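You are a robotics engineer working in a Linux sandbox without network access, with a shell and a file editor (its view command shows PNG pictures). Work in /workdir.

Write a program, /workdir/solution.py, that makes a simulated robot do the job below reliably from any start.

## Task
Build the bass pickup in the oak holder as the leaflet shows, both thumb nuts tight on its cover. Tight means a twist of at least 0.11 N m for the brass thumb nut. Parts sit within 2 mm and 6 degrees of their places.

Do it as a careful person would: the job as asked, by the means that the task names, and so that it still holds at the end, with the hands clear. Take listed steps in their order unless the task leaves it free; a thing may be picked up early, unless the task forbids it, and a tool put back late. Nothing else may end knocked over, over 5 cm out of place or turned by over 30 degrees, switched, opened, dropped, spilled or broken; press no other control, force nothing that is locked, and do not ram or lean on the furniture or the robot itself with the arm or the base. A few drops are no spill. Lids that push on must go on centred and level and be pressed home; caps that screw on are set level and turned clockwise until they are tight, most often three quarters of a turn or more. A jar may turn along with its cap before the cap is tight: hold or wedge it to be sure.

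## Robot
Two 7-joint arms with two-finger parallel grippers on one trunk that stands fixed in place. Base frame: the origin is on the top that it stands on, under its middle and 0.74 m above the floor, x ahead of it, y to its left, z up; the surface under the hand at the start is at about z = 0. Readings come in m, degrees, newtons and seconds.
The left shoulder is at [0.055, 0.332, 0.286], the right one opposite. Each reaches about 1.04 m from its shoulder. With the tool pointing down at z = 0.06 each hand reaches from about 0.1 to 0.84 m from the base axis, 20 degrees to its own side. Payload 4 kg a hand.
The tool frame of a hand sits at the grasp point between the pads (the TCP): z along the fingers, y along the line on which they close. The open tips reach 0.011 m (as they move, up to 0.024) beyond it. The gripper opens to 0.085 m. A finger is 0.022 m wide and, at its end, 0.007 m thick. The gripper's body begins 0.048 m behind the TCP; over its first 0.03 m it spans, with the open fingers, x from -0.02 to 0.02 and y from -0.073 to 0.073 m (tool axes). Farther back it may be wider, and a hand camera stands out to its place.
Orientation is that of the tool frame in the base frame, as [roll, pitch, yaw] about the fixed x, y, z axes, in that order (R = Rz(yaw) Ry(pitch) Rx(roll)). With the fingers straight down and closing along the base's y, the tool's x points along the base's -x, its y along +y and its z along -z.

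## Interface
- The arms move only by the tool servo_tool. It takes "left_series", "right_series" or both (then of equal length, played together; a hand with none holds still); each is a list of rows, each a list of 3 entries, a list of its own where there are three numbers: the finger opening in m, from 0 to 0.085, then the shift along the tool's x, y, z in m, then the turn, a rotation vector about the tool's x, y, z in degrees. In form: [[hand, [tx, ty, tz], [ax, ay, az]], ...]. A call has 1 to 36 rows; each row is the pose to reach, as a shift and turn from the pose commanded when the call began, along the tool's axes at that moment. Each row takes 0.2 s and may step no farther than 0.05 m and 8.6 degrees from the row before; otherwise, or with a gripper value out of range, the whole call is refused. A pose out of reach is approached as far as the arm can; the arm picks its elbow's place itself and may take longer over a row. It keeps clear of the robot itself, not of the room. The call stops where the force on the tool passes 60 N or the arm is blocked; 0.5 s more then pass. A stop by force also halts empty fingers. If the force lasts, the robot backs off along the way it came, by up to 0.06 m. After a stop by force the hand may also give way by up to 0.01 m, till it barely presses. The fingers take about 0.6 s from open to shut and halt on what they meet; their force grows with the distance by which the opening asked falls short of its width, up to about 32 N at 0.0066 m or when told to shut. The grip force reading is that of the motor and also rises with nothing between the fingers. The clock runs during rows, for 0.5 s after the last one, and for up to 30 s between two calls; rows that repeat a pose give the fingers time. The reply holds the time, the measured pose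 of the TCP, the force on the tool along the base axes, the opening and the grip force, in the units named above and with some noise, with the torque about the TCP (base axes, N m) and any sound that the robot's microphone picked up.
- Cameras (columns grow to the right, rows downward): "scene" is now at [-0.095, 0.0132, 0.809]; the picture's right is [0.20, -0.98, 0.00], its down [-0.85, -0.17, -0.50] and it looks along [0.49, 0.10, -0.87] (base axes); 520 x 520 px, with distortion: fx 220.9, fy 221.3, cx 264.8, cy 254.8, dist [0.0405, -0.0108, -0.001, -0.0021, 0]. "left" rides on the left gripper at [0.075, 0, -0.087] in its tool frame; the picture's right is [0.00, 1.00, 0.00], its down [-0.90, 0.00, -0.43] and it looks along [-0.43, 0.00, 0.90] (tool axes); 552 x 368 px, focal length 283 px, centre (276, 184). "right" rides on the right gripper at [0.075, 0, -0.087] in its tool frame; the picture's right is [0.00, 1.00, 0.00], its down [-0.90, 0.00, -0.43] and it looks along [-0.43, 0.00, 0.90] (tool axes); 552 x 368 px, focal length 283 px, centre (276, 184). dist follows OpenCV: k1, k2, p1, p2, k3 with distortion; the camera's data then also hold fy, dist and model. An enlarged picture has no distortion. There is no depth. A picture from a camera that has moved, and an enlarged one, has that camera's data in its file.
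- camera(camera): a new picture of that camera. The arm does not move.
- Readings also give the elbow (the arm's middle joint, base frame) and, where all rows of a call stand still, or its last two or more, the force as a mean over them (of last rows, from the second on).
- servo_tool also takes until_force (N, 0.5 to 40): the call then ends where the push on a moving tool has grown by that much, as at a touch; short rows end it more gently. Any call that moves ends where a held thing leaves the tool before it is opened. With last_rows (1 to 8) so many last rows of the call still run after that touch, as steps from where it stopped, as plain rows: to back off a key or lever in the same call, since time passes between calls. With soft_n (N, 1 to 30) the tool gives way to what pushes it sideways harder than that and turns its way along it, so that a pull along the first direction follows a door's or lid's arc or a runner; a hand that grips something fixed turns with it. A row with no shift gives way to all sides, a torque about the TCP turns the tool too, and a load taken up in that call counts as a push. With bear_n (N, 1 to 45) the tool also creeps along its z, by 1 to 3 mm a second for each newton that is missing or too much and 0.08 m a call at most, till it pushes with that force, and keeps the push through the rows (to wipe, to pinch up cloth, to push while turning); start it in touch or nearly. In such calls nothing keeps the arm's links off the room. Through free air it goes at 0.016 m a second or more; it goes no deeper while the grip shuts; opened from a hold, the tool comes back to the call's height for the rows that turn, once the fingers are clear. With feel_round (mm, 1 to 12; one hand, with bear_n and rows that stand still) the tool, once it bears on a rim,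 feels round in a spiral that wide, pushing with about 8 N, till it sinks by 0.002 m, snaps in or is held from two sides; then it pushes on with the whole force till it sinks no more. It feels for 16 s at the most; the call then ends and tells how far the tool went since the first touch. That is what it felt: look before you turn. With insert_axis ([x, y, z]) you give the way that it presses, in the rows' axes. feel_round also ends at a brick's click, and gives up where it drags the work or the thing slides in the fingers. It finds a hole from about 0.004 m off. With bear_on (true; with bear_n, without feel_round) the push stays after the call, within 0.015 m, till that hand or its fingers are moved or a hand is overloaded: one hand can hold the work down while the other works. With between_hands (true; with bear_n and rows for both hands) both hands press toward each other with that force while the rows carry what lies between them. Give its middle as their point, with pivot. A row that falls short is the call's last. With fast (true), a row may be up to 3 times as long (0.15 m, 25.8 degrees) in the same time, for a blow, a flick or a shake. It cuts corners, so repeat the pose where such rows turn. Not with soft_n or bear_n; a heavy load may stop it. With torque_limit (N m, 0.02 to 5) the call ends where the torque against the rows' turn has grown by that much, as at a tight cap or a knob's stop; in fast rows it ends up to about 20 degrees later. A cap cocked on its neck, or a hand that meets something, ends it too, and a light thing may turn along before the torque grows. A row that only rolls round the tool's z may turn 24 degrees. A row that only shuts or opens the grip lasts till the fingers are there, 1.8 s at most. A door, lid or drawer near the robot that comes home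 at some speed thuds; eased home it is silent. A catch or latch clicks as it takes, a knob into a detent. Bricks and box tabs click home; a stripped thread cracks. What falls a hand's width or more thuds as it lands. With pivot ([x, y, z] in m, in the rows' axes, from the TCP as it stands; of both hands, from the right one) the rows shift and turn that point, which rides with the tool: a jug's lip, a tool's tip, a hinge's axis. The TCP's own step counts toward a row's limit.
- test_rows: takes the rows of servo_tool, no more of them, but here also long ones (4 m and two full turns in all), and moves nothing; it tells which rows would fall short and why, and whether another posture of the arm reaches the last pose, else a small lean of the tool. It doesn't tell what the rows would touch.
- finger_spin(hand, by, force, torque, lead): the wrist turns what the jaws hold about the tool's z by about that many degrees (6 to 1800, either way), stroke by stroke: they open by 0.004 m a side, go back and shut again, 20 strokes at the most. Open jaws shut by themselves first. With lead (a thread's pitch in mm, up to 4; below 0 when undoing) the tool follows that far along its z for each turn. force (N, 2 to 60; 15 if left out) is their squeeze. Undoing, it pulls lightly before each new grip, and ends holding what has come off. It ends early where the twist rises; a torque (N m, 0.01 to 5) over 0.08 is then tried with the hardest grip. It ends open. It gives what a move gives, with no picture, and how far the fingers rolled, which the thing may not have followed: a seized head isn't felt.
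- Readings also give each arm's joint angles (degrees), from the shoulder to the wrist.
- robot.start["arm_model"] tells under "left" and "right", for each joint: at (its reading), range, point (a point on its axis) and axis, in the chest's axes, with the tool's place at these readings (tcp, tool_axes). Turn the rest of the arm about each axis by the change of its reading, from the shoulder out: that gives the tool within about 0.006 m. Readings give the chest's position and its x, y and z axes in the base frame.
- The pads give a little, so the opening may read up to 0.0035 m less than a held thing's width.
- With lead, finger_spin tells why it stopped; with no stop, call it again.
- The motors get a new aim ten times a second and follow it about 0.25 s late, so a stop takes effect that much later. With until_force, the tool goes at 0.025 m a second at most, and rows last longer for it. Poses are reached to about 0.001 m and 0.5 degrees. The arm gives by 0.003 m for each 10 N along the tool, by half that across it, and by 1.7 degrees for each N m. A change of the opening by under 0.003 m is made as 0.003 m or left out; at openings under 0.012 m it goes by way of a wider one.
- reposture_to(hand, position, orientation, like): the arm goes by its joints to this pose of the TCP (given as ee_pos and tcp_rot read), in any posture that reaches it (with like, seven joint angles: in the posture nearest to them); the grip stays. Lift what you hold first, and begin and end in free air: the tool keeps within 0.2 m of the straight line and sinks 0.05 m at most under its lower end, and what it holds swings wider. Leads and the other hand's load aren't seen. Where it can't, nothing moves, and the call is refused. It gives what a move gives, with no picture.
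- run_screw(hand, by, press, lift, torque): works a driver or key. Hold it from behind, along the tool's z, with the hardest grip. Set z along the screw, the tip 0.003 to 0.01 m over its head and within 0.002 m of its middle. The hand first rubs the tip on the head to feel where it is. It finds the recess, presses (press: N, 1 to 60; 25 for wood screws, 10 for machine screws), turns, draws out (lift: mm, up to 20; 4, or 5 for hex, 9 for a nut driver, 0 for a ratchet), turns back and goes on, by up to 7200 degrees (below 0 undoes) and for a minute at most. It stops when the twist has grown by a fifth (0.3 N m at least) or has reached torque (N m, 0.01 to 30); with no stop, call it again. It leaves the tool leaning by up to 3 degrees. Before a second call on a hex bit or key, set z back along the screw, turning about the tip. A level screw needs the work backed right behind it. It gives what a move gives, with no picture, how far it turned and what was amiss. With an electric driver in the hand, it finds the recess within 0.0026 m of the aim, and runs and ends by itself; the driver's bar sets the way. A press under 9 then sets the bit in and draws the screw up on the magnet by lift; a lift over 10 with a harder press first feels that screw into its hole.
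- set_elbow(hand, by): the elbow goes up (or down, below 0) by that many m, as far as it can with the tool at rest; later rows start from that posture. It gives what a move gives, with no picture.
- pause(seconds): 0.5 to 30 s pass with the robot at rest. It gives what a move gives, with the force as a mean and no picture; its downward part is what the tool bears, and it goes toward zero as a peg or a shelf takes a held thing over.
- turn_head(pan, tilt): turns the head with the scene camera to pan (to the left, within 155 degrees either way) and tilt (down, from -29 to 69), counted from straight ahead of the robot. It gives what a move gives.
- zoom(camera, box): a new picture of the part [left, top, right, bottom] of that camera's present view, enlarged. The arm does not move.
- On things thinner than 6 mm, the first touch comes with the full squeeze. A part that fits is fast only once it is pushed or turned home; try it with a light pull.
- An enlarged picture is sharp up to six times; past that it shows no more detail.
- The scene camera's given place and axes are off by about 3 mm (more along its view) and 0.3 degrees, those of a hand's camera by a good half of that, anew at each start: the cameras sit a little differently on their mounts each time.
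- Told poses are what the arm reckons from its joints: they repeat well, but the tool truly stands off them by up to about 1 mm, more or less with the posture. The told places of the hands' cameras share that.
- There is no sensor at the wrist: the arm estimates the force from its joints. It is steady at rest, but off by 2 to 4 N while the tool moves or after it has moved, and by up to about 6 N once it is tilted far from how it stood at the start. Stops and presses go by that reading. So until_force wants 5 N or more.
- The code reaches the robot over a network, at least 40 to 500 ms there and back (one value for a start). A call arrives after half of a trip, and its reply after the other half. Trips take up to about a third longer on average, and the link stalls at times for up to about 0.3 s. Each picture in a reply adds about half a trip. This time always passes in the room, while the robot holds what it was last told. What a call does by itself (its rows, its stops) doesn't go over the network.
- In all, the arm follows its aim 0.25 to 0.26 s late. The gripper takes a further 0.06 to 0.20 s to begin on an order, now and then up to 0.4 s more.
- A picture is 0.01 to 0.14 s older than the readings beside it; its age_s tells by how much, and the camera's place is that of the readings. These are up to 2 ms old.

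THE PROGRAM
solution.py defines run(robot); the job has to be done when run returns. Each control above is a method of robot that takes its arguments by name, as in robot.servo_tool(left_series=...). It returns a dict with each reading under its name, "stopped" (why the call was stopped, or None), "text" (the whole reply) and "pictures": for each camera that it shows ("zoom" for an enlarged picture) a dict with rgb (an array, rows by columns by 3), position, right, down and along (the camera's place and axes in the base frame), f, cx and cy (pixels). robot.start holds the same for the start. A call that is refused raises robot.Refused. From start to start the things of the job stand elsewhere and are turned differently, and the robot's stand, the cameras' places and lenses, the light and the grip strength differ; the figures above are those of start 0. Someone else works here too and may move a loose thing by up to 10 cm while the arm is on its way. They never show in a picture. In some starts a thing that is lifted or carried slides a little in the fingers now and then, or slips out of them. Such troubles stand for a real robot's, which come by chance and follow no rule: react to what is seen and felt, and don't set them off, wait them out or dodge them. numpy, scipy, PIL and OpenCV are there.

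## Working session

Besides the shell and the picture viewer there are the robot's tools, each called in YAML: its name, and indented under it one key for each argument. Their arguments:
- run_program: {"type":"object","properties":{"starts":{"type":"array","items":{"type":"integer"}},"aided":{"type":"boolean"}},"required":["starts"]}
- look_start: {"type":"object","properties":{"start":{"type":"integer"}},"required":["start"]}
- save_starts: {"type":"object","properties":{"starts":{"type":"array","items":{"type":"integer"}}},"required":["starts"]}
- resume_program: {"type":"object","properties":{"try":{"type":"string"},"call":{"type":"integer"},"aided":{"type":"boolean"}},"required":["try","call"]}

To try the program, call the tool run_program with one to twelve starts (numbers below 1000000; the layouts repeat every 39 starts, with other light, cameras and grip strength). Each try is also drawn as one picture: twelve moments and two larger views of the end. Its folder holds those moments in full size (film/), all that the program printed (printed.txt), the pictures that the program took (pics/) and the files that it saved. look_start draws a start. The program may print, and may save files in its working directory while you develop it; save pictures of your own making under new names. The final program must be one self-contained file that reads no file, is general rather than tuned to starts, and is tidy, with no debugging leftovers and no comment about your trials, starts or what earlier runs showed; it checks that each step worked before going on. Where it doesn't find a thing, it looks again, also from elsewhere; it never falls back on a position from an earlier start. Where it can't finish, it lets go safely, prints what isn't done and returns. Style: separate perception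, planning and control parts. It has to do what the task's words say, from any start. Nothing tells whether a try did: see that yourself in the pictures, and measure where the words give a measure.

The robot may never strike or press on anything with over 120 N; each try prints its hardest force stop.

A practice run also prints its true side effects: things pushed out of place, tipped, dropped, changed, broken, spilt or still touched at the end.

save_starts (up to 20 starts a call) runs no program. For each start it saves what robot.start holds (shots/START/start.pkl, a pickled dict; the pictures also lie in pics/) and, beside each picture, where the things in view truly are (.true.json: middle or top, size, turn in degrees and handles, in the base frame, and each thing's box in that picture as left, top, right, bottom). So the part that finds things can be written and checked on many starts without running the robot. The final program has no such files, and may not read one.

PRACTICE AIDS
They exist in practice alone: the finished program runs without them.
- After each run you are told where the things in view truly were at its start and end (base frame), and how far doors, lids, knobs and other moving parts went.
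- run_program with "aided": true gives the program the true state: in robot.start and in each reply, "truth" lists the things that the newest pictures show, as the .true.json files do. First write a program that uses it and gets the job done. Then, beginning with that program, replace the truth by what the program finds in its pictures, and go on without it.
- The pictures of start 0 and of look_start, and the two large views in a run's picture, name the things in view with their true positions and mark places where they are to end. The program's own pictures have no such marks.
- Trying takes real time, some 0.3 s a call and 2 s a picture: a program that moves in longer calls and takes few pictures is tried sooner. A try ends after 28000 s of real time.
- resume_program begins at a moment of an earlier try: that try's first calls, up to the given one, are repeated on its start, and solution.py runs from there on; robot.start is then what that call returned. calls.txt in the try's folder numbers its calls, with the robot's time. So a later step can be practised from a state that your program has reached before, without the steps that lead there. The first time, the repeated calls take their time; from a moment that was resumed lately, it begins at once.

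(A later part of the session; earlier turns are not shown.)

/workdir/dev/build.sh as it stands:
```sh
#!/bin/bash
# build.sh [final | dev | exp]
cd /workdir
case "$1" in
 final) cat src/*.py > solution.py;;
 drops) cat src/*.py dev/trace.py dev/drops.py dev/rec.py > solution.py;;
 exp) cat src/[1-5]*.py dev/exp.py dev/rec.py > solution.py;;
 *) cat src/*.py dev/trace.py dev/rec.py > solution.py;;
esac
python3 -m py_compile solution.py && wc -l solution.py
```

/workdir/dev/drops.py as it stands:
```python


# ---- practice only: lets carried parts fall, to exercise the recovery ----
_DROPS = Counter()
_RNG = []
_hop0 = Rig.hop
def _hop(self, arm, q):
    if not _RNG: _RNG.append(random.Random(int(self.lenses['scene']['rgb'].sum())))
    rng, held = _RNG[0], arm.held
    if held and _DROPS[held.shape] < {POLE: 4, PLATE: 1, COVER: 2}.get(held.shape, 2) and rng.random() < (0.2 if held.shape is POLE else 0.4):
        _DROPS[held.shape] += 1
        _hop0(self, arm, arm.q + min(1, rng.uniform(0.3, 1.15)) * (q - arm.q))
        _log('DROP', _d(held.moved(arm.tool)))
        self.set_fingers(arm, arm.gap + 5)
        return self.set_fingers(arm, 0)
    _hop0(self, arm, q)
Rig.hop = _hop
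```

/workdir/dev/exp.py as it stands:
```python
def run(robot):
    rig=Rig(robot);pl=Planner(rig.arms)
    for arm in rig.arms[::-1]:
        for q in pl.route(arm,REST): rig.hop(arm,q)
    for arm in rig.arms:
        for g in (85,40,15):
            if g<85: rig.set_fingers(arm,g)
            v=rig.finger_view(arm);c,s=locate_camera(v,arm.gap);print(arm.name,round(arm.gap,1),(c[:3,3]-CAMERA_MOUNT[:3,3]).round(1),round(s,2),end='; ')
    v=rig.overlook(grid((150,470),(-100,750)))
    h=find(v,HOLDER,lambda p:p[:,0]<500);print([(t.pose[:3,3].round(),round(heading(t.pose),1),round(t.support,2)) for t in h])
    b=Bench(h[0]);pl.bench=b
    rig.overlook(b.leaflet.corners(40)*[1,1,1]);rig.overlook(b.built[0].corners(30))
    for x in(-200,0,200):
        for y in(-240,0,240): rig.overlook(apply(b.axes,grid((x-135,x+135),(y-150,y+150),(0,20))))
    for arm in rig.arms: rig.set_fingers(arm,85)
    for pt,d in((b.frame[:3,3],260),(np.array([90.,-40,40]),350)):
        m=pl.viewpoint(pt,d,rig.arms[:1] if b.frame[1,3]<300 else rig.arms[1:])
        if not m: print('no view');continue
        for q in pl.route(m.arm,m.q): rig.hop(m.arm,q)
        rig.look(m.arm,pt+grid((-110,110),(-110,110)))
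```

```bash
cd /workdir && cat src/31_finding.py
```

```text
# ======================================================================================
# Perception: finding things, and keeping track of the bench
# ======================================================================================

# Least and greatest brightness, warmth (red over blue) and redness (red over green), against the bench.
TINTS = {HOLDER: [((-1.2, 0.35, 0.14), (0.3, 0.9, 0.36))],
         PLATE: [((-1.7, 0.25, 0.2), (0.3, 1.2, 0.8))],
         COVER: [((-3.0, -0.2, -0.1), (-0.3, 0.1, 0.08))],
         COIL: [((-0.6, 0.1, -0.02), (0.9, 0.42, 0.14)), ((-0.9, 0.8, 0.36), (0.6, 1.3, 0.65))],  # bobbin and wire
         MAGNET: [((-1.5, -0.3, -0.1), (0.1, -0.03, 0.04))],
         NUT: [((-1.2, 0.72, 0.08), (0.8, 1.8, 0.33)),
               ((0.1, 0.45, 0.0), (1.5, 0.9, 0.12)), ((-1.6, 1.3, 0.2), (0.0, 2.0, 0.46))],  # its gleam and its shade
         POLE: [((-0.75, -0.25, -0.12), (2.5, 0.25, 0.12))]}
SURE = 0.42  # the support from which a thing counts as seen
PLAIN = 0.6  # the support from which no other explanation is sought


def resting(shape, rotation):
    """The pose of a shape that is turned so and then set on the ground, with its middle over the origin."""
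    thing = Thing(shape, rotation)
    return shift(*-thing.middle[:2], -thing.bottom) @ rotation


def attitudes(shape):
    """The ways in which a thing rests on a level surface, the usual one first. The plate may lean on its studs."""
    turns = {HOLDER: [], PLATE: [(129, 0)], MAGNET: [(90, 0)], COIL: [(90, 0)], POLE: [(0, 90)],
             COVER: [(90, 0), (0, 180)], NUT: [(0, 90), (0, 180)]}
    return [resting(shape, turn(*angles)) for angles in [(0, 0)] + turns[shape]]


def tinted(view, shape):
    return np.max([cv2.inRange(view.tints, *bounds) for bounds in TINTS[shape]], 0) // 255


def coloured(view, shape, points):
    """Whether the picture has the shape's colour at half of these points."""
    return sample(tinted(view, shape).astype('f4'), view.project(points)[None]).mean() >= 0.5


def top_spots(thing):
    """Points on the top of a thing."""
    shape = thing.shape
    return apply(thing.pose, grid(SIDES, SIDES, [1]) * [0.22 * shape.length, 0.22 * shape.width, shape.height])


def best_seen(things):
    return max(things, key=lambda thing: thing.support)


def settle(view, thing, reach, turning=0.0, blockers=()):
    """Measures a thing whose place is known to within a reach and a turn."""
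    seen = [gleam(view, thing, reach, about(turning, 3))] if thing.shape is POLE and thing.lean > 45 else []
    if not seen or thing.bottom > 1:
        step = max(0.8, reach / 8)
        poses = [thing.tipped(z=angle) for angle in about(turning, np.degrees(3 * step / max(thing.shape.length, 20)))]
        pose = scan(view, thing.shape, poses, grid(about(reach, step), about(reach, step)), step, blockers)
        upright = abs(pose[2, :3]) > 0.7
        spread = np.r_[np.where(upright, 0.2, 5), 5 * upright]
        seen.append(fit(view, thing.shape, pose, spread.clip(2) if thing.askew else spread, 1.5 * step, blockers))
    return best_seen(seen)


def unsettle(view, thing):
    """Measures a thing that may lean on others, starting from a level pose that looks roughly alike."""
    across = thing.pose[:3, 2 if thing.on_edge else 1]
    along = np.cross(across, (0, 0, 1))
    pitches, rolls = (about(36, 12), about(36, 12)) if thing.shape.round else (about(30, 6), about(30, 15))
    poses = [thing.tipped(*pitch * across + roll * along) for pitch in pitches for roll in rolls]
    pose = scan(view, thing.shape, poses, grid(about(6, 1.5), about(6, 1.5)), 1.5)
    depth = 1.5 if thing.shape.round else 6
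    for reach in (3, 1.5):
        thing = fit(view, thing.shape, pose, [depth, depth, depth, 8, 6, 4], reach)
        pose = thing.pose
    return thing


def floors(things):
    """The solids on which a part can come to rest: the bench top and the things that are not round."""
    return solids_of(thing for thing in things if not thing.shape.round) + [layer(0)]


def levels(view, pixel, rise, others):
    """The heights of the surfaces on which a thing whose middle shows near this pixel could rest."""
    solids = [solid for solid in floors(others) if min(solid.half[:2]) > 3]
    tops = np.array([solid.corners()[:, 2].max() for solid in solids])
    places = np.array([view.on_level(pixel, top + rise) for top in tops])
    borne = distances(places - [0, 0, rise], solids).diagonal() < 3
    tops = np.sort(tops[borne & (distances(places, solids).min(-1) > -3)])
    return tops[np.diff(tops, append=FAR) > 2]


def laid(view, shape, attitude, level, pixels):
    """The shape in an attitude and at a level, moved and turned to where it best suits a patch of pixels."""
    start = Thing(shape, attitude)
    step = np.clip(shape.length / 25, 1.0, 4.0)
    spin = 6 if not shape.round else 12 if start.lean else 180
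    angles = range(0, 360 if shape in (PLATE, COVER, NUT) and start.lean else 180, spin)
    places = view.on_level(pixels, level + start.middle[2])
    places = np.unique((places / step).round(), axis=0) * step * [1, 1, 0]
    poses = [shift(*places.mean(0)[:2], level) @ turn(z=angle) @ attitude for angle in angles]
    rough = [gleam(view, Thing(shape, poses[0]), 9, angles)] if shape is POLE and start.lean else []
    if not rough or level > 1:
        rough.append(Thing(shape, scan(view, shape, poses, places - places.mean(0), step)))
    seen = [settle(view, thing, step * (1.5 if shape.round else 2), spin % 180 / 2) for thing in rough]
    return best_seen(seen)


def separation(thing, others):
    """The least distance between a thing and others; it is below zero where they cut into each other."""
    if not others:
        return FAR
    shape, solids = thing.shape, solids_of(others)
    core = min(shape.width, shape.height) / 2 if shape.round else 0
    least = min(distances(thing.outline(), solids).min(), distances(thing.middle, solids).min() - core)
    if shape is COVER:  # it is hollow
        return least
    return min(least, distances(np.vstack([other.outline() for other in others]), thing.solids).min())


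def possible(thing, others):
    """Whether a thing rests on something, and cuts into nothing that is as large, and so as sure, as itself."""
    larger = [other for other in others if other.shape.length >= thing.shape.length]
    if thing.shape.round and not thing.askew:
        borne = distances([*thing.middle[:2], thing.bottom - 1], floors(others)).min() < 1.5
    else:
        borne = thing.bottom < (3 if thing.shape.round else 10) or separation(thing, others) < 4
    return borne and min(separation(thing, larger), thing.bottom) > (-6 if thing.askew else -3)


def credit(view, thing, others):
    """The support of a thing, less for an unlikely way of resting; none for a wrong colour or an impossible place."""
    shape = thing.shape
    if shape.round:
        spots = [thing.middle + 0.3 * shape.width * grid(SIDES, SIDES, SIDES)]
        spots += [top_spots(thing)] if thing.lean < 3 else []
        if not all(coloured(view, shape, points) for points in spots):
            return 0.0
    if not possible(thing, others):
        return 0.0
    overturned = thing.lean > 3 or thing.upside_down
    propped = thing.askew and not thing.on_studs or thing.bottom > 2
    return thing.support - 0.06 * overturned - propped * (0.05 if separation(thing, others) < 3 else 0.3)


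def explain(view, shape, pixels, others, thorough):
    """The most credible thing of a shape at a patch of pixels, and its credit."""
    def best(things):
        credits = [(thing, credit(view, thing, others)) for thing in things]
        return max(credits, key=lambda pair: pair[1], default=(None, 0))

    def at_rest(ways):
        return [laid(view, shape, attitude, level, pixels) for attitude in ways
                for level in levels(view, pixels.mean(0), Thing(shape, attitude).middle[2], others)]

    plain = at_rest(attitudes(shape)) if shape.round else [laid(view, shape, np.eye(4), 0, pixels)]
    if not thorough or best(plain)[1] > PLAIN:
        return best(plain)
    if shape.round:
        starts = [thing for thing in plain if thing.bottom > 10 and thing.support > 0.28]
        starts = sorted(starts, key=lambda thing: -thing.support)[:3]
    else:
        plain += at_rest(attitudes(shape)[1:])
        starts = [laid(view, shape, np.eye(4), level, pixels) for level in (8, 20, 32, 44)] + plain[1:]
    return best(plain + [unsettle(view, thing) for thing in starts])


def patches(view, shape, free):
    """Patches of pixels that have the colour and roughly the size of the shape, the plainest first."""
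    scale = view.bench_scale()
    alike = tinted(view, shape) * view.usable
    for _ in range(KIT.get(shape, 1) + 8):
        likeness = blurred(alike * free, 0.22 * min(shape.width, 30) * scale)
        if likeness.max() < 0.5:
            return
        labels, _ = ndimage.label(likeness > 0.3)
        patch = labels == labels.flat[likeness.argmax()]
        before = free.sum()
        if 0.25 < patch.sum() / scale ** 2 / (shape.length * shape.width) < 15:
            yield np.argwhere(patch)[:, ::-1] + 0.5
        if free.sum() == before:
            alike[patch] = 0


def blobs(view, shape, free):
    """Discs of pixels round small spots that are lighter or darker than all round them, the plainest first.
    A steel part mirrors the bench; it shows only by its top, its gleam or its shadow."""
    scale = view.bench_scale()
    smooth = blurred(view.tints[..., 0], 3.2 * scale)
    xx, yy, xy = (cv2.Sobel(smooth, -1, *orders) for orders in ((2, 0), (0, 2), (1, 1)))
    marked = (abs(xx + yy) - np.hypot(xx - yy, 2 * xy)) * (3.2 * scale) ** 2 / 8
    peaks = (marked == ndimage.maximum_filter(marked, int(10 * scale))) & (marked > 0.008) & (tinted(view, shape) > 0)
    unexplained = blurred(norm(view.field) * view.usable, 4 * scale)
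    disc = grid(about(9 * scale, 0.7 * scale), about(9 * scale, 0.7 * scale))[:, :2]
    disc = disc[norm(disc) < 9 * scale]
    for row, column in sorted(np.argwhere(peaks & (unexplained > 0.02)), key=lambda at: -marked[at[0], at[1]])[:60]:
        if free[row, column]:
            yield disc + (column + 0.5, row + 0.5)


def counterpart(view, thing, others):
    """The one of some others, if any, that is the same thing: it has the same place, or shows at the same spot."""
    def distance(other):
        aside = norm(view.project(other.middle) - view.project(thing.middle)) / view.scale(thing.middle)
        return min(norm(other.middle - thing.middle), 1.5 * aside)

    near = [other for other in others if distance(other) < max(8.5, 0.6 * thing.shape.width)]
    return min(near, key=distance, default=None)


def find(view, shape, within, known=(), thorough=False):
    """Things of one shape besides the known ones: likely parts of the picture are tried against its edges.
    A thorough search also allows for things that lean on others."""
    free = view.beside(solids_of(thing for thing in known if thing.shape is shape))
    found = []
    for pixels in (blobs if shape is POLE else patches)(view, shape, free):
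        if within(view.on_level(pixels, shape.height / 2)).mean() > 0.5:
            thing, worth = explain(view, shape, pixels, [*known, *found], thorough)
            if worth > SURE and within(thing.middle[None])[0] and not counterpart(view, thing, found):
                found.append(thing)
                view.mask_edges(thing)
                free &= view.beside(thing.solids)
    return found


def locate(view, thing):
    """Moves a fixed thing from its place in the drawing to where it shows; tells whether it does."""
    seen = settle(view, thing, thing.shape.length / 6, 6)
    if seen.support > 0.25:
        thing.pose, thing.support = seen.pose, seen.support
    return seen.support > 0.25


def locate_camera(view, gap):
    """The true place of a hand's camera in the tool frame, from a view of its fingers in that frame."""
    pads = Shape('rubber', finger_pads(gap, 1.5))
    pose = scan(view, pads, [np.eye(4)], grid(about(6, 0.75), about(6, 0.75), about(7.5, 0.75)), 0.75)
    starts = [shift(*nudge) @ pose for nudge in grid(about(1, 1), about(1, 1), about(1, 1))]
    seen = best_seen(fit(view, pads, start, [3, 3, 3, 0.03, 0.03, 0.1], 0.8) for start in starts)
    return inverse(seen.pose) @ view.pose, seen.support


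def measure_held(view, tool, held):
    """The held thing in the tool frame, measured afresh; it may have slid or tipped between the pads."""
    spread = [3, 0.5, 0.7, 0.4, 2, 0.4]
    seen = fit(view, held.shape, tool @ held.pose, spread, 1.5)
    if seen.support < SURE:
        poses = [held.moved(tool).tipped(*angle * tool[:3, 1]) for angle in about(32, 4)]
        slides = grid(about(9, 0.75), zs=about(4, 2)) @ tool[:3, :3].T
        slid = fit(view, held.shape, scan(view, held.shape, poses, slides, 0.75), [3, 0.5, 2, 0.4, 3, 0.4], 1.5)
        seen = slid if slid.support > seen.support + 0.08 else seen
    return seen.moved(inverse(tool))


class Bench:
    """What is known of the work place, of the loose parts and of the pickup so far."""

    def __init__(self, holder):
        self.anchor = levelled(holder.pose) @ turn(z=180 * (heading(holder.pose) < 0))  # it is screwed down here
        self.frame = self.anchor  # where it seems to be from the hand's present place
        self.seats = leaflet_steps()
        self.pole_block = Thing(POLE_BLOCK, self.axes @ POLE_BLOCK_PLACE)
        self.leaflet = Thing(LEAFLET, self.axes @ LEAFLET_PLACE)
        self.loose = []
        self.failures = []  # the places at which a part could not be taken
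        self.cells = apply(self.axes, grid(np.arange(-320, 300, 20), np.arange(-360, 360, 20), [8]))
        self.doubt = self.within(self.cells) * 1.0  # how likely each cell is to hold a part that is not known

    @property
    def axes(self):
        """The frame of the work place: at the holder, x away from the robot and y to its left."""
        return self.anchor @ turn(z=-90)

    @property
    def built(self):
        return [Thing(seat.shape, self.frame @ seat.pose) for seat in self.seats if seat.pose is not None]

    @property
    def things(self):
        return self.built + [self.pole_block] + self.loose

    @property
    def fixtures(self):
        """The tall things that the arms must keep away from."""
        around = [solid.moved(self.axes) for solid in WALLS + NEXT_PLACE]
        return around + [LEAFLET_STAND.moved(self.leaflet.pose)] + HEAD_POST + ROOM

    @property
    def strays(self):
        """The loose parts that lie on or over the holder."""
        over = block((-86, 86), (-34, 34), (15, FAR)).moved(self.frame)
        return [thing for thing in self.loose
                if distances(thing.outline(), [over]).min() < 0 and self.troubles(thing) < 6]

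    def troubles(self, thing):
        return sum(norm(place - thing.middle) < 12 for place in self.failures)

    def target(self, seat):
        return self.frame @ seat.host.pose @ seat.place

    def within(self, points):
        """Which points lie over the part of the bench where parts can be."""
        points = points * [1, 1, 0] + [0, 0, 3]
        inside = (distances(points, [WORK_AREA.moved(self.axes)])[:, 0] < 0) & (points[:, 0] > -40)
        return inside & (distances(points, self.fixtures).min(1) > -8) & (distances(points, ARM_FEET).min(1) > 2)

    def follow(self):
        """Anchors the holder where it was last measured, and moves all that the head saw along with it."""
        move = shift(*(self.frame - self.anchor)[:2, 3])
        self.anchor = levelled(self.frame)
        self.cells = apply(move, self.cells)
        for thing in [self.pole_block, self.leaflet] + self.loose:
            thing.pose = move @ thing.pose

    def suspect(self, point):
        """A part has gone from here."""
        self.doubt += 3 * self.within(self.cells) * np.exp(-norm((self.cells - point)[:, :2]) / 70)

    def forget(self, thing):
        """A part could not be taken; it has to be found afresh."""
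        self.failures.append(thing.middle)
        if thing in self.loose:
            self.loose.remove(thing)

    def likeliest(self):
        """The place at which a look is most likely to turn up a part that is not known."""
        nearness = np.exp(-(norm(self.cells[:, None] - self.cells) / 80) ** 2)
        best = (nearness @ self.doubt).argmax()
        self.doubt *= 1 - 0.7 * nearness[best]
        return self.cells[best]

    def observe(self, view):
        """Brings the loose parts up to date with a view."""
        view.usable &= view.beside([LEAFLET_STAND.shrunk(3).moved(self.leaflet.pose), POST_STEM] + POST_FOOT)
        self.doubt[view.shows(self.cells)] *= 0.15
        expected = [thing for thing in self.loose if view.shows(thing.corners(3)).all()]
        pickup = joined(self.built, self.frame)
        known, blockers = self.built + [self.pole_block], solids_of(self.strays)
        for thing in (pickup, self.pole_block):
            seen = settle(view, thing, 5, 0, blockers) if view.shows(thing.outline()).any() else thing
            view.mask_edges(seen if seen.support > 0.15 else thing, blockers)
        view.usable &= view.beside([screw.moved(self.frame) for screw in SCREWS])
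        for shape, count in KIT.items():
            if sum(thing.shape is shape for thing in known) < count:
                known += self.observe_shape(view, shape, known, expected)

    def observe_shape(self, view, shape, known, expected):
        """Updates the loose parts of one shape, and gives them."""
        before = [thing for thing in self.loose if thing.shape is shape]
        elsewhere = [thing for thing in before if thing not in expected]
        thorough = len(elsewhere) + sum(thing.shape is shape for thing in known) < KIT[shape]
        later = [thing for thing in self.loose if thing not in known and thing.shape is not shape]
        again = {thing: settle(view, thing, 6, 4 if not shape.round else 15 if thing.lean > 45 else 0)
                 for thing in before if view.shows(thing.outline()).any()}
        fresh, confirmed = find(view, shape, self.within, known + later, thorough), []
        for thing in sorted(before, key=lambda thing: thing.bottom):
            seen, rival = again.get(thing), counterpart(view, thing, fresh)
            if rival:
                fresh.remove(rival)
                alike = rival.pose[:3, 2] @ thing.pose[:3, 2] >= 0.7
                if not seen or rival.support > seen.support + (-0.05 if alike else 0.12):
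                    seen = rival
            if seen and seen is not rival:
                view.mask_edges(seen if seen.support > 0.15 else thing)
            if (seen and seen.support > (0.8 * SURE if thing in expected else thing.support)
                    and possible(seen, known) and not counterpart(view, seen, confirmed)):
                thing.pose, thing.support = seen.pose, seen.support
                confirmed.append(thing)
            elif thing in expected or not possible(thing, known):
                self.loose.remove(thing)
                self.suspect(thing.middle)
        self.loose += fresh
        return [thing for thing in self.loose if thing.shape is shape]

    def register(self, view, blockers=(), reach=4.0):
        """Measures the pickup from where the hand is now, which takes up the arm's own error there."""
        pickup = joined(self.built, self.frame).shape
        rough = settle(view, Thing(pickup, self.anchor), reach, reach / 5, blockers)
        seen = fit(view, pickup, rough.pose, [2, 2, 1, 0.05, 0.05, 0.5], 1.0, blockers, least=0.15)
        if seen.support > 0.3:
            self.frame = seen.pose
        return seen.support > 0.3

    def remeasure(self, view, seat):
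        """Measures where a seated part lies within its play."""
        others = solids_of(Thing(other.shape, self.frame @ other.pose)
                           for other in self.seats if other.pose is not None and other is not seat)
        seen = fit(view, seat.shape, self.target(seat), [0.3, 0.3, 0, 0, 0, 0.2], 1.0, others, least=0.3)
        if seen.support > 0.25:
            seat.pose = inverse(self.frame) @ seen.pose

    def inspect(self, view, seat):
        """The part at a seat, measured with freedom to sit high or askew, and whether it shows where it should."""
        shape, expected, blockers = seat.shape, Thing(seat.shape, self.target(seat)), solids_of(self.built)
        for thing in self.built if shape.round else ():
            view.mask_edges(thing, expected.solids)
        pose = scan(view, shape, [expected.pose], grid(zs=np.arange(-4, seat.entry + 2, 0.5)), 1.0, blockers)
        if shape.round:
            seen = fit(view, shape, pose, [0.3, 0.3, 3, 0.5, 0.5, 0], 1.0, blockers, least=0.4)
            seen.support *= coloured(view, shape, top_spots(seen))
            return seen, seen.support > 0.3 and -3 < seen.middle[2] - expected.middle[2] < 1.6
        seen = fit(view, shape, pose, [1.5, 1.5, 1, 1, 2, 1.5], 2.0, blockers, least=0.4)
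        home = fit(view, shape, expected.pose, [0.4, 0.4, 0.3, 0.2, 0.2, 0.3], 0.8, blockers, least=0.4)
        seen = home if home.support > 0.92 * seen.support else seen
        seen.support *= shape is PLATE or not coloured(view, PLATE, top_spots(seen))
        errors = (view.project(seen.corners()) - view.project(expected.corners())) / view.scale(expected.middle)
        upward = unit(view.project(expected.middle + [0, 0, 1]) - view.project(expected.middle))
        return seen, seen.support > 0.3 and abs(errors @ upward).max() < 1.6 and norm(errors).max() < 3

    def accept(self, view, seat):
        seat.pose = seat.host.pose @ seat.place
        self.remeasure(view, seat)
```

```bash
cd /workdir && dev/build.sh dev && cp -r src dev/src_052 && awk 'length>120' src/*.py
```

```text
2432 solution.py
```

run_program:
  starts: [127,128,129,130,131,132,133,134,135,136,138,139]

```text
start 127: the program ran to its end; ended at 1656 s after 624 calls; force stops 0; side effects: none; picture: runs/052_start127/film.png
truly, at the start (base frame, m): pickup base plate middle [0.215, -0.141, 0.019], turned -83.0 degrees; bar magnet middle [0.315, -0.111, 0.003], turned 66.0 degrees; wound coil middle [0.389, 0.167, 0.007], turned 88.0 degrees; bar magnet middle [0.392, -0.084, 0.003], turned -122.0 degrees; wound coil middle [0.225, 0.066, 0.007], turned 95.0 degrees; steel pole middle [0.265, 0.179, 0.01], turned 83.0 degrees; steel pole middle [0.514, 0.339, 0.01], turned -77.0 degrees; steel pole middle [0.407, 0.349, 0.01], turned 169.0 degrees; steel pole middle [0.474, 0.366, 0.01], turned 95.0 degrees; steel pole middle [0.434, 0.029, 0.01], turned -16.0 degrees; steel pole middle [0.408, 0.247, 0.01], turned -62.0 degrees; pickup cover middle [0.466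, 0.131, 0.012], turned -86.0 degrees; brass thumb nut middle [0.27, 0.101, 0.006], turned 109.0 degrees; brass thumb nut middle [0.424, 0.291, 0.006], turned 131.0 degrees; pickup leaflet middle [0.618, 0.077, 0.133], turned -90.0 degrees; pole block middle [0.259, 0.292, 0.006], turned -90.0 degrees
truly, at the end (base frame, m): pickup base plate middle [0.333, 0.077, 0.035], turned -90.0 degrees; wound coil middle [0.321, 0.077, 0.035], turned 90.0 degrees; wound coil middle [0.345, 0.077, 0.035], turned 90.0 degrees; steel pole middle [0.346, 0.113, 0.037], turned 148.0 degrees; steel pole middle [0.322, 0.095, 0.037], turned -34.0 degrees; steel pole middle [0.346, 0.095, 0.037], turned -104.0 degrees; steel pole middle [0.345, 0.077, 0.037], turned 147.0 degrees; steel pole middle [0.322, 0.113, 0.037], turned -122.0 degrees; steel pole middle [0.345, 0.041, 0.037], turned 41.0 degrees; steel pole middle [0.345, 0.059, 0.037], turned -94.0 degrees; pickup cover middle [0.334, 0.076, 0.033], turned -90.0 degrees; brass thumb nut middle [0.333, 0.013, 0.051], turned -94.0 degrees; brass thumb nut middle [0.334, 0.141, 0.051], turned -13.0 degrees
The pickup is built and both thumb nuts are tight.
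setbacks: 6
real time 1517 cpu 154

start 128: the program ran to its end; ended at 1366 s after 471 calls; force stops 0; side effects: none; picture: runs/052_start128/film.png
truly, at the start (base frame, m): pickup base plate middle [0.19, 0.003, 0.019], turned -97.0 degrees; bar magnet middle [0.317, -0.057, 0.003], turned -110.0 degrees; bar magnet middle [0.416, 0.061, 0.003], turned 126.0 degrees; wound coil middle [0.483, 0.558, 0.007], turned -44.0 degrees; steel pole middle [0.261, 0.321, 0.01], turned -119.0 degrees; steel pole middle [0.437, 0.407, 0.01], turned -42.0 degrees; steel pole middle [0.379, 0.439, 0.01], turned -164.0 degrees; steel pole middle [0.319, 0.438, 0.01], turned -81.0 degrees; steel pole middle [0.399, 0.408, 0.01], turned 150.0 degrees; steel pole middle [0.265, 0.601, 0.01], turned 152.0 degrees; pickup cover middle [0.447, 0.229, 0.012], turned 115.0 degrees; brass thumb nut middle [0.253, 0.156, 0.006], turned -123.0 degrees; brass thumb nut middle [0.341, 0.024, 0.006], turned -156.0 degrees; pickup leaflet middle [0.618, 0.277, 0.133], turned -90.0 degrees; burnt valve middle [0.296, -0.151, 0.063], turned -105.0 degrees; pole block middle [0.259, 0.492, 0.006], turned -90.0 degrees
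truly, at the end (base frame, m): pickup base plate middle [0.334, 0.277, 0.035], turned -90.0 degrees; wound coil middle [0.322, 0.277, 0.035], turned 90.0 degrees; bar magnet middle [0.322, 0.278, 0.024], turned 90.0 degrees; wound coil middle [0.346, 0.277, 0.035], turned -90.0 degrees; steel pole middle [0.323, 0.278, 0.037], turned -169.0 degrees; steel pole middle [0.346, 0.313, 0.037], turned -57.0 degrees; steel pole middle [0.346, 0.277, 0.037], turned -78.0 degrees; steel pole middle [0.346, 0.295, 0.037], turned 179.0 degrees; steel pole middle [0.347, 0.259, 0.037], turned -124.0 degrees; steel pole middle [0.346, 0.241, 0.037], turned 44.0 degrees; steel pole middle [0.323, 0.313, 0.037], turned 57.0 degrees; steel pole middle [0.323, 0.295, 0.037], turned 125.0 degrees; pickup cover middle [0.334, 0.277, 0.033], turned 90.0 degrees; brass thumb nut middle [0.333, 0.213, 0.051], turned 86.0 degrees; brass thumb nut middle [0.334, 0.341, 0.051], turned -144.0 degrees
The pickup is built and both thumb nuts are tight.
setbacks: 1
real time 1234 cpu 116

start 129: the program ran to its end; ended at 1540 s after 510 calls; force stops 0; side effects: none; picture: runs/052_start129/film.png
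truly, at the start (base frame, m): pickup base plate middle [0.161, 0.113, 0.019], turned 88.0 degrees; bar magnet middle [0.475, 0.368, 0.003], turned 82.0 degrees; wound coil middle [0.061, 0.478, 0.007], turned -85.0 degrees; bar magnet middle [0.404, 0.116, 0.003], turned 69.0 degrees; wound coil middle [0.402, 0.448, 0.007], turned -89.0 degrees; steel pole middle [0.323, 0.504, 0.01], turned -146.0 degrees; steel pole middle [0.451, 0.291, 0.01], turned 150.0 degrees; steel pole middle [0.223, 0.34, 0.01], turned 136.0 degrees; steel pole middle [0.447, 0.205, 0.01], turned -122.0 degrees; steel pole middle [0.442, 0.57, 0.01], turned -77.0 degrees; steel pole middle [0.252, 0.388, 0.01], turned -67.0 degrees; steel pole middle [0.448, 0.249, 0.01], turned -158.0 degrees; steel pole middle [0.451, 0.342, 0.005], turned 84.0 degrees; pickup cover middle [0.291, 0.031, 0.012], turned 80.0 degrees; brass thumb nut middle [0.269, 0.162, 0.006], turned -161.0 degrees; brass thumb nut middle [0.39, 0.22, 0.006], turned -113.0 degrees
truly, at the end (base frame, m): pickup base plate middle [0.334, 0.277, 0.035], turned 90.0 degrees; bar magnet middle [0.322, 0.277, 0.024], turned 89.0 degrees; wound coil middle [0.322, 0.277, 0.035], turned -90.0 degrees; bar magnet middle [0.346, 0.277, 0.024], turned 90.0 degrees; wound coil middle [0.346, 0.276, 0.035], turned -90.0 degrees; steel pole middle [0.346, 0.295, 0.037], turned -165.0 degrees; steel pole middle [0.346, 0.259, 0.037], turned 134.0 degrees; steel pole middle [0.323, 0.277, 0.037], turned -169.0 degrees; steel pole middle [0.322, 0.241, 0.037], turned -147.0 degrees; steel pole middle [0.346, 0.277, 0.037], turned -99.0 degrees; steel pole middle [0.346, 0.313, 0.037], turned 146.0 degrees; steel pole middle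 [0.322, 0.259, 0.037], turned -58.0 degrees; steel pole middle [0.346, 0.241, 0.037], turned -113.0 degrees; steel pole middle [0.322, 0.295, 0.037], turned 34.0 degrees; steel pole middle [0.322, 0.313, 0.037], turned -138.0 degrees; pickup cover middle [0.334, 0.276, 0.033], turned 89.0 degrees
The pickup is built and both thumb nuts are tight.
setbacks: 1
real time 1391 cpu 135

start 130: the program ran to its end; ended at 1367 s after 484 calls; force stops 0; side effects: none; picture: runs/052_start130/film.png
truly, at the start (base frame, m): pickup base plate middle [0.41, -0.166, 0.019], turned 84.0 degrees; bar magnet middle [0.439, -0.01, 0.003], turned -121.0 degrees; wound coil middle [0.351, 0.265, 0.007], turned 87.0 degrees; bar magnet middle [0.32, -0.156, 0.003], turned 80.0 degrees; wound coil middle [0.452, 0.33, 0.007], turned 157.0 degrees; steel pole middle [0.381, 0.4, 0.01], turned 15.0 degrees; steel pole middle [0.435, 0.095, 0.01], turned 30.0 degrees; steel pole middle [0.422, 0.4, 0.01], turned 56.0 degrees; steel pole middle [0.386, -0.024, 0.01], turned -45.0 degrees; steel pole middle [0.475, 0.131, 0.01], turned -98.0 degrees; steel pole middle [0.198, 0.218, 0.01], turned -85.0 degrees; steel pole middle [0.433, 0.233, 0.01], turned -67.0 degrees; steel pole middle [0.208, 0.165, 0.01], turned 26.0 degrees; pickup cover middle [0.201, -0.182, 0.012], turned 103.0 degrees; brass thumb nut middle [0.393, 0.245, 0.006], turned 146.0 degrees; brass thumb nut middle [0.199, -0.017, 0.006], turned -174.0 degrees
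truly, at the end (base frame, m): pickup base plate middle [0.334, 0.076, 0.035], turned 90.0 degrees; bar magnet middle [0.346, 0.076, 0.024], turned -89.0 degrees; wound coil middle [0.347, 0.077, 0.035], turned 90.0 degrees; wound coil middle [0.323, 0.076, 0.035], turned 90.0 degrees; steel pole middle [0.323, 0.094, 0.037], turned -10.0 degrees; steel pole middle [0.347, 0.04, 0.037], turned 89.0 degrees; steel pole middle [0.323, 0.112, 0.037], turned 101.0 degrees; steel pole middle [0.323, 0.076, 0.037], turned 34.0 degrees; steel pole middle [0.347, 0.058, 0.037], turned -79.0 degrees; steel pole middle [0.347, 0.076, 0.037], turned -123.0 degrees; steel pole middle [0.323, 0.04, 0.037], turned -101.0 degrees; steel pole middle [0.323, 0.058, 0.037], turned 102.0 degrees; steel pole middle [0.346, 0.094, 0.037], turned -100.0 degrees; steel pole middle [0.346, 0.113, 0.037], turned -78.0 degrees; pickup cover middle [0.335, 0.076, 0.033], turned 90.0 degrees; brass thumb nut middle [0.334, 0.14, 0.051], turned 165.0 degrees
The pickup is built and both thumb nuts are tight.
setbacks: 2
real time 1229 cpu 109

start 131: the program ran to its end; ended at 1254 s after 458 calls; force stops 0; side effects: none; picture: runs/052_start131/film.png
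truly, at the start (base frame, m): pickup base plate middle [0.168, -0.116, 0.019], turned -85.0 degrees; bar magnet middle [0.286, -0.105, 0.003], turned -19.0 degrees; wound coil middle [0.439, 0.171, 0.007], turned -91.0 degrees; bar magnet middle [0.384, -0.202, 0.003], turned 30.0 degrees; wound coil middle [0.125, 0.098, 0.007], turned -106.0 degrees; steel pole middle [0.476, 0.211, 0.01], turned -107.0 degrees; steel pole middle [0.402, 0.189, 0.01], turned -31.0 degrees; steel pole middle [0.49, 0.071, 0.01], turned 68.0 degrees; steel pole middle [0.369, 0.275, 0.01], turned -50.0 degrees; steel pole middle [0.254, 0.138, 0.01], turned 132.0 degrees; steel pole middle [0.281, 0.188, 0.01], turned 66.0 degrees; steel pole middle [0.451, 0.345, 0.01], turned 60.0 degrees; steel pole middle [0.35, 0.24, 0.01], turned -140.0 degrees; pickup cover middle [0.427, -0.051, 0.012], turned 23.0 degrees; brass thumb nut middle [0.404, 0.079, 0.006], turned 128.0 degrees; brass thumb nut middle [0.255, 0.05, 0.006], turned 110.0 degrees
truly, at the end (base frame, m): pickup base plate middle [0.334, 0.077, 0.035], turned -90.0 degrees; bar magnet middle [0.347, 0.076, 0.024], turned 91.0 degrees; wound coil middle [0.347, 0.076, 0.035], turned -90.0 degrees; bar magnet middle [0.323, 0.076, 0.024], turned 90.0 degrees; wound coil middle [0.323, 0.076, 0.035], turned -90.0 degrees; steel pole middle [0.347, 0.094, 0.037], turned 169.0 degrees; steel pole middle [0.323, 0.058, 0.037], turned -79.0 degrees; steel pole middle [0.347, 0.076, 0.037], turned -33.0 degrees; steel pole middle [0.347, 0.112, 0.037], turned 102.0 degrees; steel pole middle [0.323, 0.076, 0.037], turned -56.0 degrees; steel pole middle [0.323, 0.094, 0.037], turned 132.0 degrees; steel pole middle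 [0.347, 0.058, 0.037], turned 57.0 degrees; steel pole middle [0.322, 0.112, 0.037], turned -47.0 degrees; steel pole middle [0.323, 0.04, 0.037], turned -144.0 degrees; pickup cover middle [0.335, 0.076, 0.033], turned 90.0 degrees; brass thumb nut middle [0.335, 0.013, 0.051], turned 142.0 degrees
The pickup is built and both thumb nuts are tight.
setbacks: 1
real time 1224 cpu 127

start 132: the program ran to its end; ended at 1299 s after 471 calls; force stops 0; side effects: none; picture: runs/052_start132/film.png
truly, at the start (base frame, m): pickup base plate middle [0.279, -0.239, 0.019], turned -4.0 degrees; bar magnet middle [0.488, -0.262, 0.003], turned 171.0 degrees; wound coil middle [0.364, 0.32, 0.007], turned -96.0 degrees; bar magnet middle [0.446, -0.019, 0.003], turned 143.0 degrees; wound coil middle [0.446, 0.27, 0.007], turned 29.0 degrees; steel pole middle [0.394, 0.064, 0.01], turned 173.0 degrees; steel pole middle [0.457, 0.363, 0.01], turned 103.0 degrees; steel pole middle [0.397, 0.192, 0.01], turned -161.0 degrees; steel pole middle [0.48, 0.138, 0.01], turned -147.0 degrees; steel pole middle [0.465, 0.045, 0.01], turned -35.0 degrees; pickup cover middle [0.326, -0.121, 0.012], turned -167.0 degrees; pickup leaflet middle [0.618, 0.077, 0.133], turned -90.0 degrees; pole block middle [0.259, 0.292, 0.006], turned -90.0 degrees; burnt valve middle [0.296, -0.351, 0.063], turned -105.0 degrees
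truly, at the end (base frame, m): pickup base plate middle [0.335, 0.077, 0.035], turned 90.0 degrees; wound coil middle [0.323, 0.077, 0.035], turned -90.0 degrees; bar magnet middle [0.347, 0.077, 0.024], turned 91.0 degrees; wound coil middle [0.347, 0.078, 0.035], turned -89.0 degrees; steel pole middle [0.323, 0.095, 0.037], turned -101.0 degrees; steel pole middle [0.347, 0.078, 0.037], turned 176.0 degrees; steel pole middle [0.347, 0.042, 0.037], turned -111.0 degrees; steel pole middle [0.323, 0.059, 0.037], turned -101.0 degrees; steel pole middle [0.347, 0.06, 0.037], turned 128.0 degrees; steel pole middle [0.323, 0.077, 0.037], turned 79.0 degrees; steel pole middle [0.347, 0.096, 0.037], turned -169.0 degrees; steel pole middle [0.322, 0.113, 0.037], turned -34.0 degrees; steel pole middle [0.323, 0.041, 0.037], turned -101.0 degrees; steel pole middle [0.346, 0.114, 0.037], turned -34.0 degrees; pickup cover middle [0.335, 0.077, 0.033], turned 90.0 degrees; brass thumb nut middle [0.334, 0.141, 0.051], turned -87.0 degrees
The pickup is built and both thumb nuts are tight.
setbacks: 0
real time 1243 cpu 114

start 133: the program ran to its end; ended at 1662 s after 579 calls; force stops 0; side effects: none; picture: runs/052_start133/film.png
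truly, at the start (base frame, m): pickup base plate middle [0.145, -0.14, 0.019], turned -139.0 degrees; bar magnet middle [0.199, 0.136, 0.003], turned 19.0 degrees; wound coil middle [0.465, -0.051, 0.007], turned -64.0 degrees; bar magnet middle [0.395, 0.013, 0.003], turned -103.0 degrees; wound coil middle [0.448, 0.256, 0.007], turned -107.0 degrees; steel pole middle [0.275, 0.19, 0.01], turned 104.0 degrees; steel pole middle [0.399, 0.12, 0.01], turned -169.0 degrees; steel pole middle [0.324, 0.344, 0.01], turned 146.0 degrees; steel pole middle [0.199, 0.077, 0.01], turned 104.0 degrees; steel pole middle [0.354, 0.261, 0.01], turned 122.0 degrees; steel pole middle [0.418, 0.175, 0.01], turned 162.0 degrees; steel pole middle [0.376, 0.202, 0.01], turned 105.0 degrees; steel pole middle [0.496, 0.332, 0.01], turned 72.0 degrees; steel pole middle [0.13, 0.245, 0.01], turned 100.0 degrees; steel pole middle [0.252, 0.068, 0.01], turned -5.0 degrees; pickup cover middle [0.338, -0.147, 0.012], turned 92.0 degrees
truly, at the end (base frame, m): pickup base plate middle [0.334, 0.077, 0.035], turned -90.0 degrees; bar magnet middle [0.346, 0.078, 0.024], turned -90.0 degrees; wound coil middle [0.346, 0.077, 0.035], turned -90.0 degrees; bar magnet middle [0.322, 0.077, 0.024], turned -90.0 degrees; wound coil middle [0.322, 0.077, 0.035], turned -90.0 degrees; steel pole middle [0.323, 0.113, 0.037], turned -131.0 degrees; steel pole middle [0.346, 0.041, 0.037], turned 124.0 degrees; steel pole middle [0.323, 0.076, 0.037], turned 123.0 degrees; steel pole middle [0.346, 0.113, 0.037], turned 88.0 degrees; steel pole middle [0.323, 0.041, 0.037], turned 124.0 degrees; steel pole middle [0.346, 0.077, 0.037], turned -146.0 degrees; steel pole middle [0.346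, 0.095, 0.037], turned 102.0 degrees; steel pole middle [0.323, 0.059, 0.037], turned -35.0 degrees; steel pole middle [0.323, 0.094, 0.037], turned 168.0 degrees; steel pole middle [0.347, 0.059, 0.037], turned -14.0 degrees; pickup cover middle [0.334, 0.077, 0.033], turned 90.0 degrees
The pickup is built and both thumb nuts are tight.
setbacks: 4
real time 1500 cpu 153

start 134: the program ran to its end; ended at 1185 s after 433 calls; force stops 0; side effects: none; picture: runs/052_start134/film.png
truly, at the start (base frame, m): pickup base plate middle [0.135, 0.008, 0.019], turned -79.0 degrees; bar magnet middle [0.246, 0.029, 0.003], turned -49.0 degrees; wound coil middle [0.143, 0.2, 0.007], turned 168.0 degrees; bar magnet middle [0.472, -0.21, 0.003], turned -140.0 degrees; wound coil middle [0.424, -0.04, 0.007], turned 77.0 degrees; steel pole middle [0.427, 0.281, 0.01], turned 121.0 degrees; steel pole middle [0.346, 0.232, 0.01], turned 144.0 degrees; steel pole middle [0.432, 0.106, 0.01], turned 71.0 degrees; steel pole middle [0.412, 0.147, 0.01], turned 66.0 degrees; steel pole middle [0.441, 0.208, 0.01], turned -128.0 degrees; steel pole middle [0.471, 0.128, 0.01], turned -167.0 degrees; steel pole middle [0.385, 0.319, 0.01], turned -95.0 degrees; steel pole middle [0.432, 0.053, 0.01], turned -57.0 degrees; pickup cover middle [0.283, -0.115, 0.012], turned -105.0 degrees; brass thumb nut middle [0.364, 0.28, 0.006], turned 45.0 degrees; brass thumb nut middle [0.475, 0.096, 0.006], turned -160.0 degrees
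truly, at the end (base frame, m): pickup base plate middle [0.334, 0.077, 0.035], turned -90.0 degrees; wound coil middle [0.322, 0.078, 0.035], turned -90.0 degrees; wound coil middle [0.346, 0.078, 0.035], turned 91.0 degrees; steel pole middle [0.322, 0.078, 0.037], turned -11.0 degrees; steel pole middle [0.322, 0.096, 0.037], turned 11.0 degrees; steel pole middle [0.322, 0.042, 0.037], turned 146.0 degrees; steel pole middle [0.346, 0.06, 0.037], turned 79.0 degrees; steel pole middle [0.346, 0.078, 0.037], turned 77.0 degrees; steel pole middle [0.322, 0.06, 0.037], turned -114.0 degrees; steel pole middle [0.346, 0.096, 0.037], turned 169.0 degrees; steel pole middle [0.346, 0.114, 0.037], turned -138.0 degrees; steel pole middle [0.322, 0.114, 0.037], turned -125.0 degrees; steel pole middle [0.347, 0.042, 0.037], turned 34.0 degrees; pickup cover middle [0.334, 0.078, 0.033], turned -90.0 degrees; brass thumb nut middle [0.334, 0.141, 0.051], turned -106.0 degrees; brass thumb nut middle [0.335, 0.013, 0.051], turned -151.0 degrees
The pickup is built and both thumb nuts are tight.
setbacks: 0
real time 1035 cpu 92

start 135: the program ran to its end; ended at 1676 s after 552 calls; force stops 0; side effects: none; picture: runs/052_start135/film.png
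truly, at the start (base frame, m): pickup base plate middle [0.193, -0.054, 0.019], turned 60.0 degrees; bar magnet middle [0.399, 0.177, 0.003], turned -140.0 degrees; wound coil middle [0.079, 0.458, 0.007], turned -148.0 degrees; bar magnet middle [0.333, 0.068, 0.003], turned -101.0 degrees; wound coil middle [0.385, 0.306, 0.007], turned 167.0 degrees; steel pole middle [0.3, 0.406, 0.01], turned 32.0 degrees; steel pole middle [0.413, 0.419, 0.01], turned 157.0 degrees; steel pole middle [0.335, 0.366, 0.01], turned 12.0 degrees; steel pole middle [0.275, 0.369, 0.01], turned -90.0 degrees; steel pole middle [0.225, 0.235, 0.01], turned -22.0 degrees; steel pole middle [0.269, 0.505, 0.01], turned 128.0 degrees; pickup cover middle [0.415, -0.116, 0.012], turned -142.0 degrees; brass thumb nut middle [0.44, 0.061, 0.006], turned -44.0 degrees; pickup leaflet middle [0.568, 0.177, 0.133], turned -90.0 degrees; pole block middle [0.209, 0.392, 0.006], turned -90.0 degrees; burnt valve middle [0.246, -0.251, 0.063], turned -105.0 degrees
truly, at the end (base frame, m): pickup base plate middle [0.284, 0.177, 0.035], turned 90.0 degrees; bar magnet middle [0.296, 0.178, 0.024], turned -89.0 degrees; wound coil middle [0.272, 0.177, 0.035], turned -89.0 degrees; bar magnet middle [0.272, 0.177, 0.024], turned -89.0 degrees; wound coil middle [0.296, 0.177, 0.035], turned 91.0 degrees; steel pole middle [0.296, 0.195, 0.037], turned 51.0 degrees; steel pole middle [0.296, 0.177, 0.037], turned 107.0 degrees; steel pole middle [0.297, 0.159, 0.037], turned -12.0 degrees; steel pole middle [0.296, 0.213, 0.037], turned -169.0 degrees; steel pole middle [0.272, 0.177, 0.037], turned 137.0 degrees; steel pole middle [0.273, 0.159, 0.037], turned -108.0 degrees; steel pole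 middle [0.272, 0.213, 0.037], turned 79.0 degrees; steel pole middle [0.272, 0.195, 0.037], turned -33.0 degrees; pickup cover middle [0.285, 0.177, 0.033], turned -90.0 degrees; brass thumb nut middle [0.284, 0.113, 0.051], turned -76.0 degrees; brass thumb nut middle [0.284, 0.241, 0.051], turned 164.0 degrees
The pickup is built and both thumb nuts are tight.
setbacks: 1
real time 1461 cpu 172

start 136: the program ran to its end; ended at 1131 s after 493 calls; force stops 0; side effects: none; picture: runs/052_start136/film.png
truly, at the start (base frame, m): pickup base plate middle [0.164, -0.17, 0.019], turned -151.0 degrees; bar magnet middle [0.416, 0.016, 0.003], turned -93.0 degrees; wound coil middle [0.388, 0.175, 0.007], turned 153.0 degrees; bar magnet middle [0.364, -0.111, 0.003], turned 121.0 degrees; wound coil middle [0.431, 0.392, 0.007], turned -35.0 degrees; steel pole middle [0.353, 0.413, 0.01], turned 157.0 degrees; steel pole middle [0.383, 0.113, 0.01], turned 29.0 degrees; steel pole middle [0.265, 0.234, 0.006], turned 87.0 degrees; steel pole middle [0.313, -0.001, 0.01], turned 6.0 degrees; steel pole middle [0.353, 0.088, 0.01], turned -31.0 degrees; steel pole middle [0.366, -0.017, 0.01], turned -146.0 degrees; pickup cover middle [0.289, -0.093, 0.012], turned -90.0 degrees; pickup leaflet middle [0.561, 0.11, 0.133], turned -93.0 degrees; pole block middle [0.209, 0.342, 0.006], turned -90.0 degrees; burnt valve middle [0.246, -0.301, 0.063], turned -105.0 degrees; output valve middle [0.192, -0.301, 0.063], turned -62.0 degrees
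truly, at the end (base frame, m): pickup base plate middle [0.284, 0.126, 0.035], turned -90.0 degrees; bar magnet middle [0.297, 0.126, 0.024], turned -90.0 degrees; wound coil middle [0.297, 0.126, 0.035], turned 90.0 degrees; wound coil middle [0.273, 0.126, 0.035], turned -90.0 degrees; steel pole middle [0.273, 0.126, 0.037], turned 110.0 degrees; steel pole middle [0.297, 0.108, 0.037], turned 12.0 degrees; steel pole middle [0.259, 0.226, 0.01], turned 125.0 degrees; steel pole middle [0.297, 0.09, 0.037], turned -102.0 degrees; pickup cover middle [0.289, -0.093, 0.012], turned -90.0 degrees
Giving up: the near pole 5 could not be put in: the pole has gone from its place.
Not done: near pole 5, cover, right thumb nut, left thumb nut.
setbacks: 16
real time 1034 cpu 266

start 138: the program ran to its end; ended at 1364 s after 450 calls; force stops 0; side effects: none; picture: runs/052_start138/film.png
truly, at the start (base frame, m): pickup base plate middle [0.117, -0.1, 0.019], turned -160.0 degrees; bar magnet middle [0.424, 0.017, 0.003], turned -179.0 degrees; wound coil middle [0.489, 0.381, 0.007], turned -13.0 degrees; bar magnet middle [0.457, -0.059, 0.003], turned 162.0 degrees; wound coil middle [0.463, 0.125, 0.007], turned -72.0 degrees; steel pole middle [0.432, 0.213, 0.01], turned -106.0 degrees; steel pole middle [0.349, 0.219, 0.01], turned 48.0 degrees; steel pole middle [0.352, 0.381, 0.01], turned -57.0 degrees; steel pole middle [0.28, 0.073, 0.01], turned -84.0 degrees; steel pole middle [0.414, -0.106, 0.01], turned -89.0 degrees; pickup cover middle [0.305, -0.093, 0.012], turned -166.0 degrees; pickup leaflet middle [0.618, 0.077, 0.133], turned -90.0 degrees; pole block middle [0.259, 0.292, 0.006], turned -90.0 degrees;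 burnt valve middle [0.296, -0.351, 0.063], turned -105.0 degrees; output valve middle [0.242, -0.351, 0.063], turned -62.0 degrees; scrap tray middle [0.429, -0.381, 0.015], turned -90.0 degrees
truly, at the end (base frame, m): pickup base plate middle [0.334, 0.077, 0.035], turned -90.0 degrees; bar magnet middle [0.347, 0.077, 0.024], turned -90.0 degrees; wound coil middle [0.323, 0.077, 0.035], turned -90.0 degrees; wound coil middle [0.347, 0.077, 0.035], turned -90.0 degrees; steel pole middle [0.347, 0.113, 0.037], turned -123.0 degrees; steel pole middle [0.323, 0.077, 0.037], turned -168.0 degrees; steel pole middle [0.347, 0.095, 0.037], turned 10.0 degrees; steel pole middle [0.347, 0.059, 0.037], turned 34.0 degrees; steel pole middle [0.323, 0.113, 0.037], turned -34.0 degrees; steel pole middle [0.347, 0.041, 0.037], turned 12.0 degrees; steel pole middle [0.323, 0.095, 0.037], turned -168.0 degrees; steel pole middle [0.347, 0.077, 0.037], turned -10.0 degrees; steel pole middle [0.323, 0.059, 0.037], turned 79.0 degrees; pickup cover middle [0.335, 0.077, 0.033], turned -90.0 degrees; brass thumb nut middle [0.334, 0.141, 0.051], turned 74.0 degrees
The pickup is built and both thumb nuts are tight.
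setbacks: 0
real time 1239 cpu 116

start 139: the program ran to its end; ended at 1456 s after 476 calls; force stops 0; side effects: none; picture: runs/052_start139/film.png
truly, at the start (base frame, m): pickup base plate middle [0.141, -0.108, 0.019], turned 78.0 degrees; bar magnet middle [0.251, -0.024, 0.003], turned 108.0 degrees; wound coil middle [0.38, 0.297, 0.007], turned 89.0 degrees; bar magnet middle [0.466, 0.074, 0.003], turned 132.0 degrees; wound coil middle [0.208, 0.097, 0.007], turned -115.0 degrees; steel pole middle [0.322, 0.357, 0.01], turned -177.0 degrees; steel pole middle [0.264, 0.086, 0.01], turned -161.0 degrees; steel pole middle [0.442, 0.178, 0.01], turned 141.0 degrees; steel pole middle [0.474, 0.148, 0.01], turned -174.0 degrees; steel pole middle [0.382, 0.396, 0.01], turned 174.0 degrees; steel pole middle [0.403, 0.1, 0.01], turned -102.0 degrees; steel pole middle [0.445, 0.348, 0.01], turned -111.0 degrees; steel pole middle [0.418, 0.064, 0.01], turned 164.0 degrees; steel pole middle [0.266, 0.148, 0.01], turned -172.0 degrees; pickup cover middle [0.408, -0.221, 0.012], turned -6.0 degrees; brass thumb nut middle [0.426, 0.232, 0.006], turned -82.0 degrees
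truly, at the end (base frame, m): pickup base plate middle [0.334, 0.077, 0.035], turned 90.0 degrees; bar magnet middle [0.347, 0.077, 0.024], turned 91.0 degrees; wound coil middle [0.323, 0.076, 0.035], turned 90.0 degrees; bar magnet middle [0.322, 0.077, 0.024], turned 91.0 degrees; wound coil middle [0.347, 0.076, 0.035], turned -90.0 degrees; steel pole middle [0.322, 0.095, 0.037], turned -167.0 degrees; steel pole middle [0.347, 0.04, 0.037], turned -80.0 degrees; steel pole middle [0.347, 0.112, 0.037], turned 123.0 degrees; steel pole middle [0.323, 0.041, 0.037], turned 156.0 degrees; steel pole middle [0.323, 0.113, 0.037], turned 147.0 degrees; steel pole middle [0.323, 0.076, 0.037], turned 110.0 degrees; steel pole middle [0.347, 0.059, 0.037], turned -123.0 degrees; steel pole middle [0.323, 0.058, 0.037], turned -123.0 degrees; steel pole middle [0.347, 0.077, 0.037], turned 147.0 degrees; steel pole middle [0.346, 0.095, 0.037], turned 146.0 degrees; pickup cover middle [0.335, 0.076, 0.033], turned 90.0 degrees
The pickup is built and both thumb nuts are tight.
setbacks: 0
real time 1236 cpu 112
```

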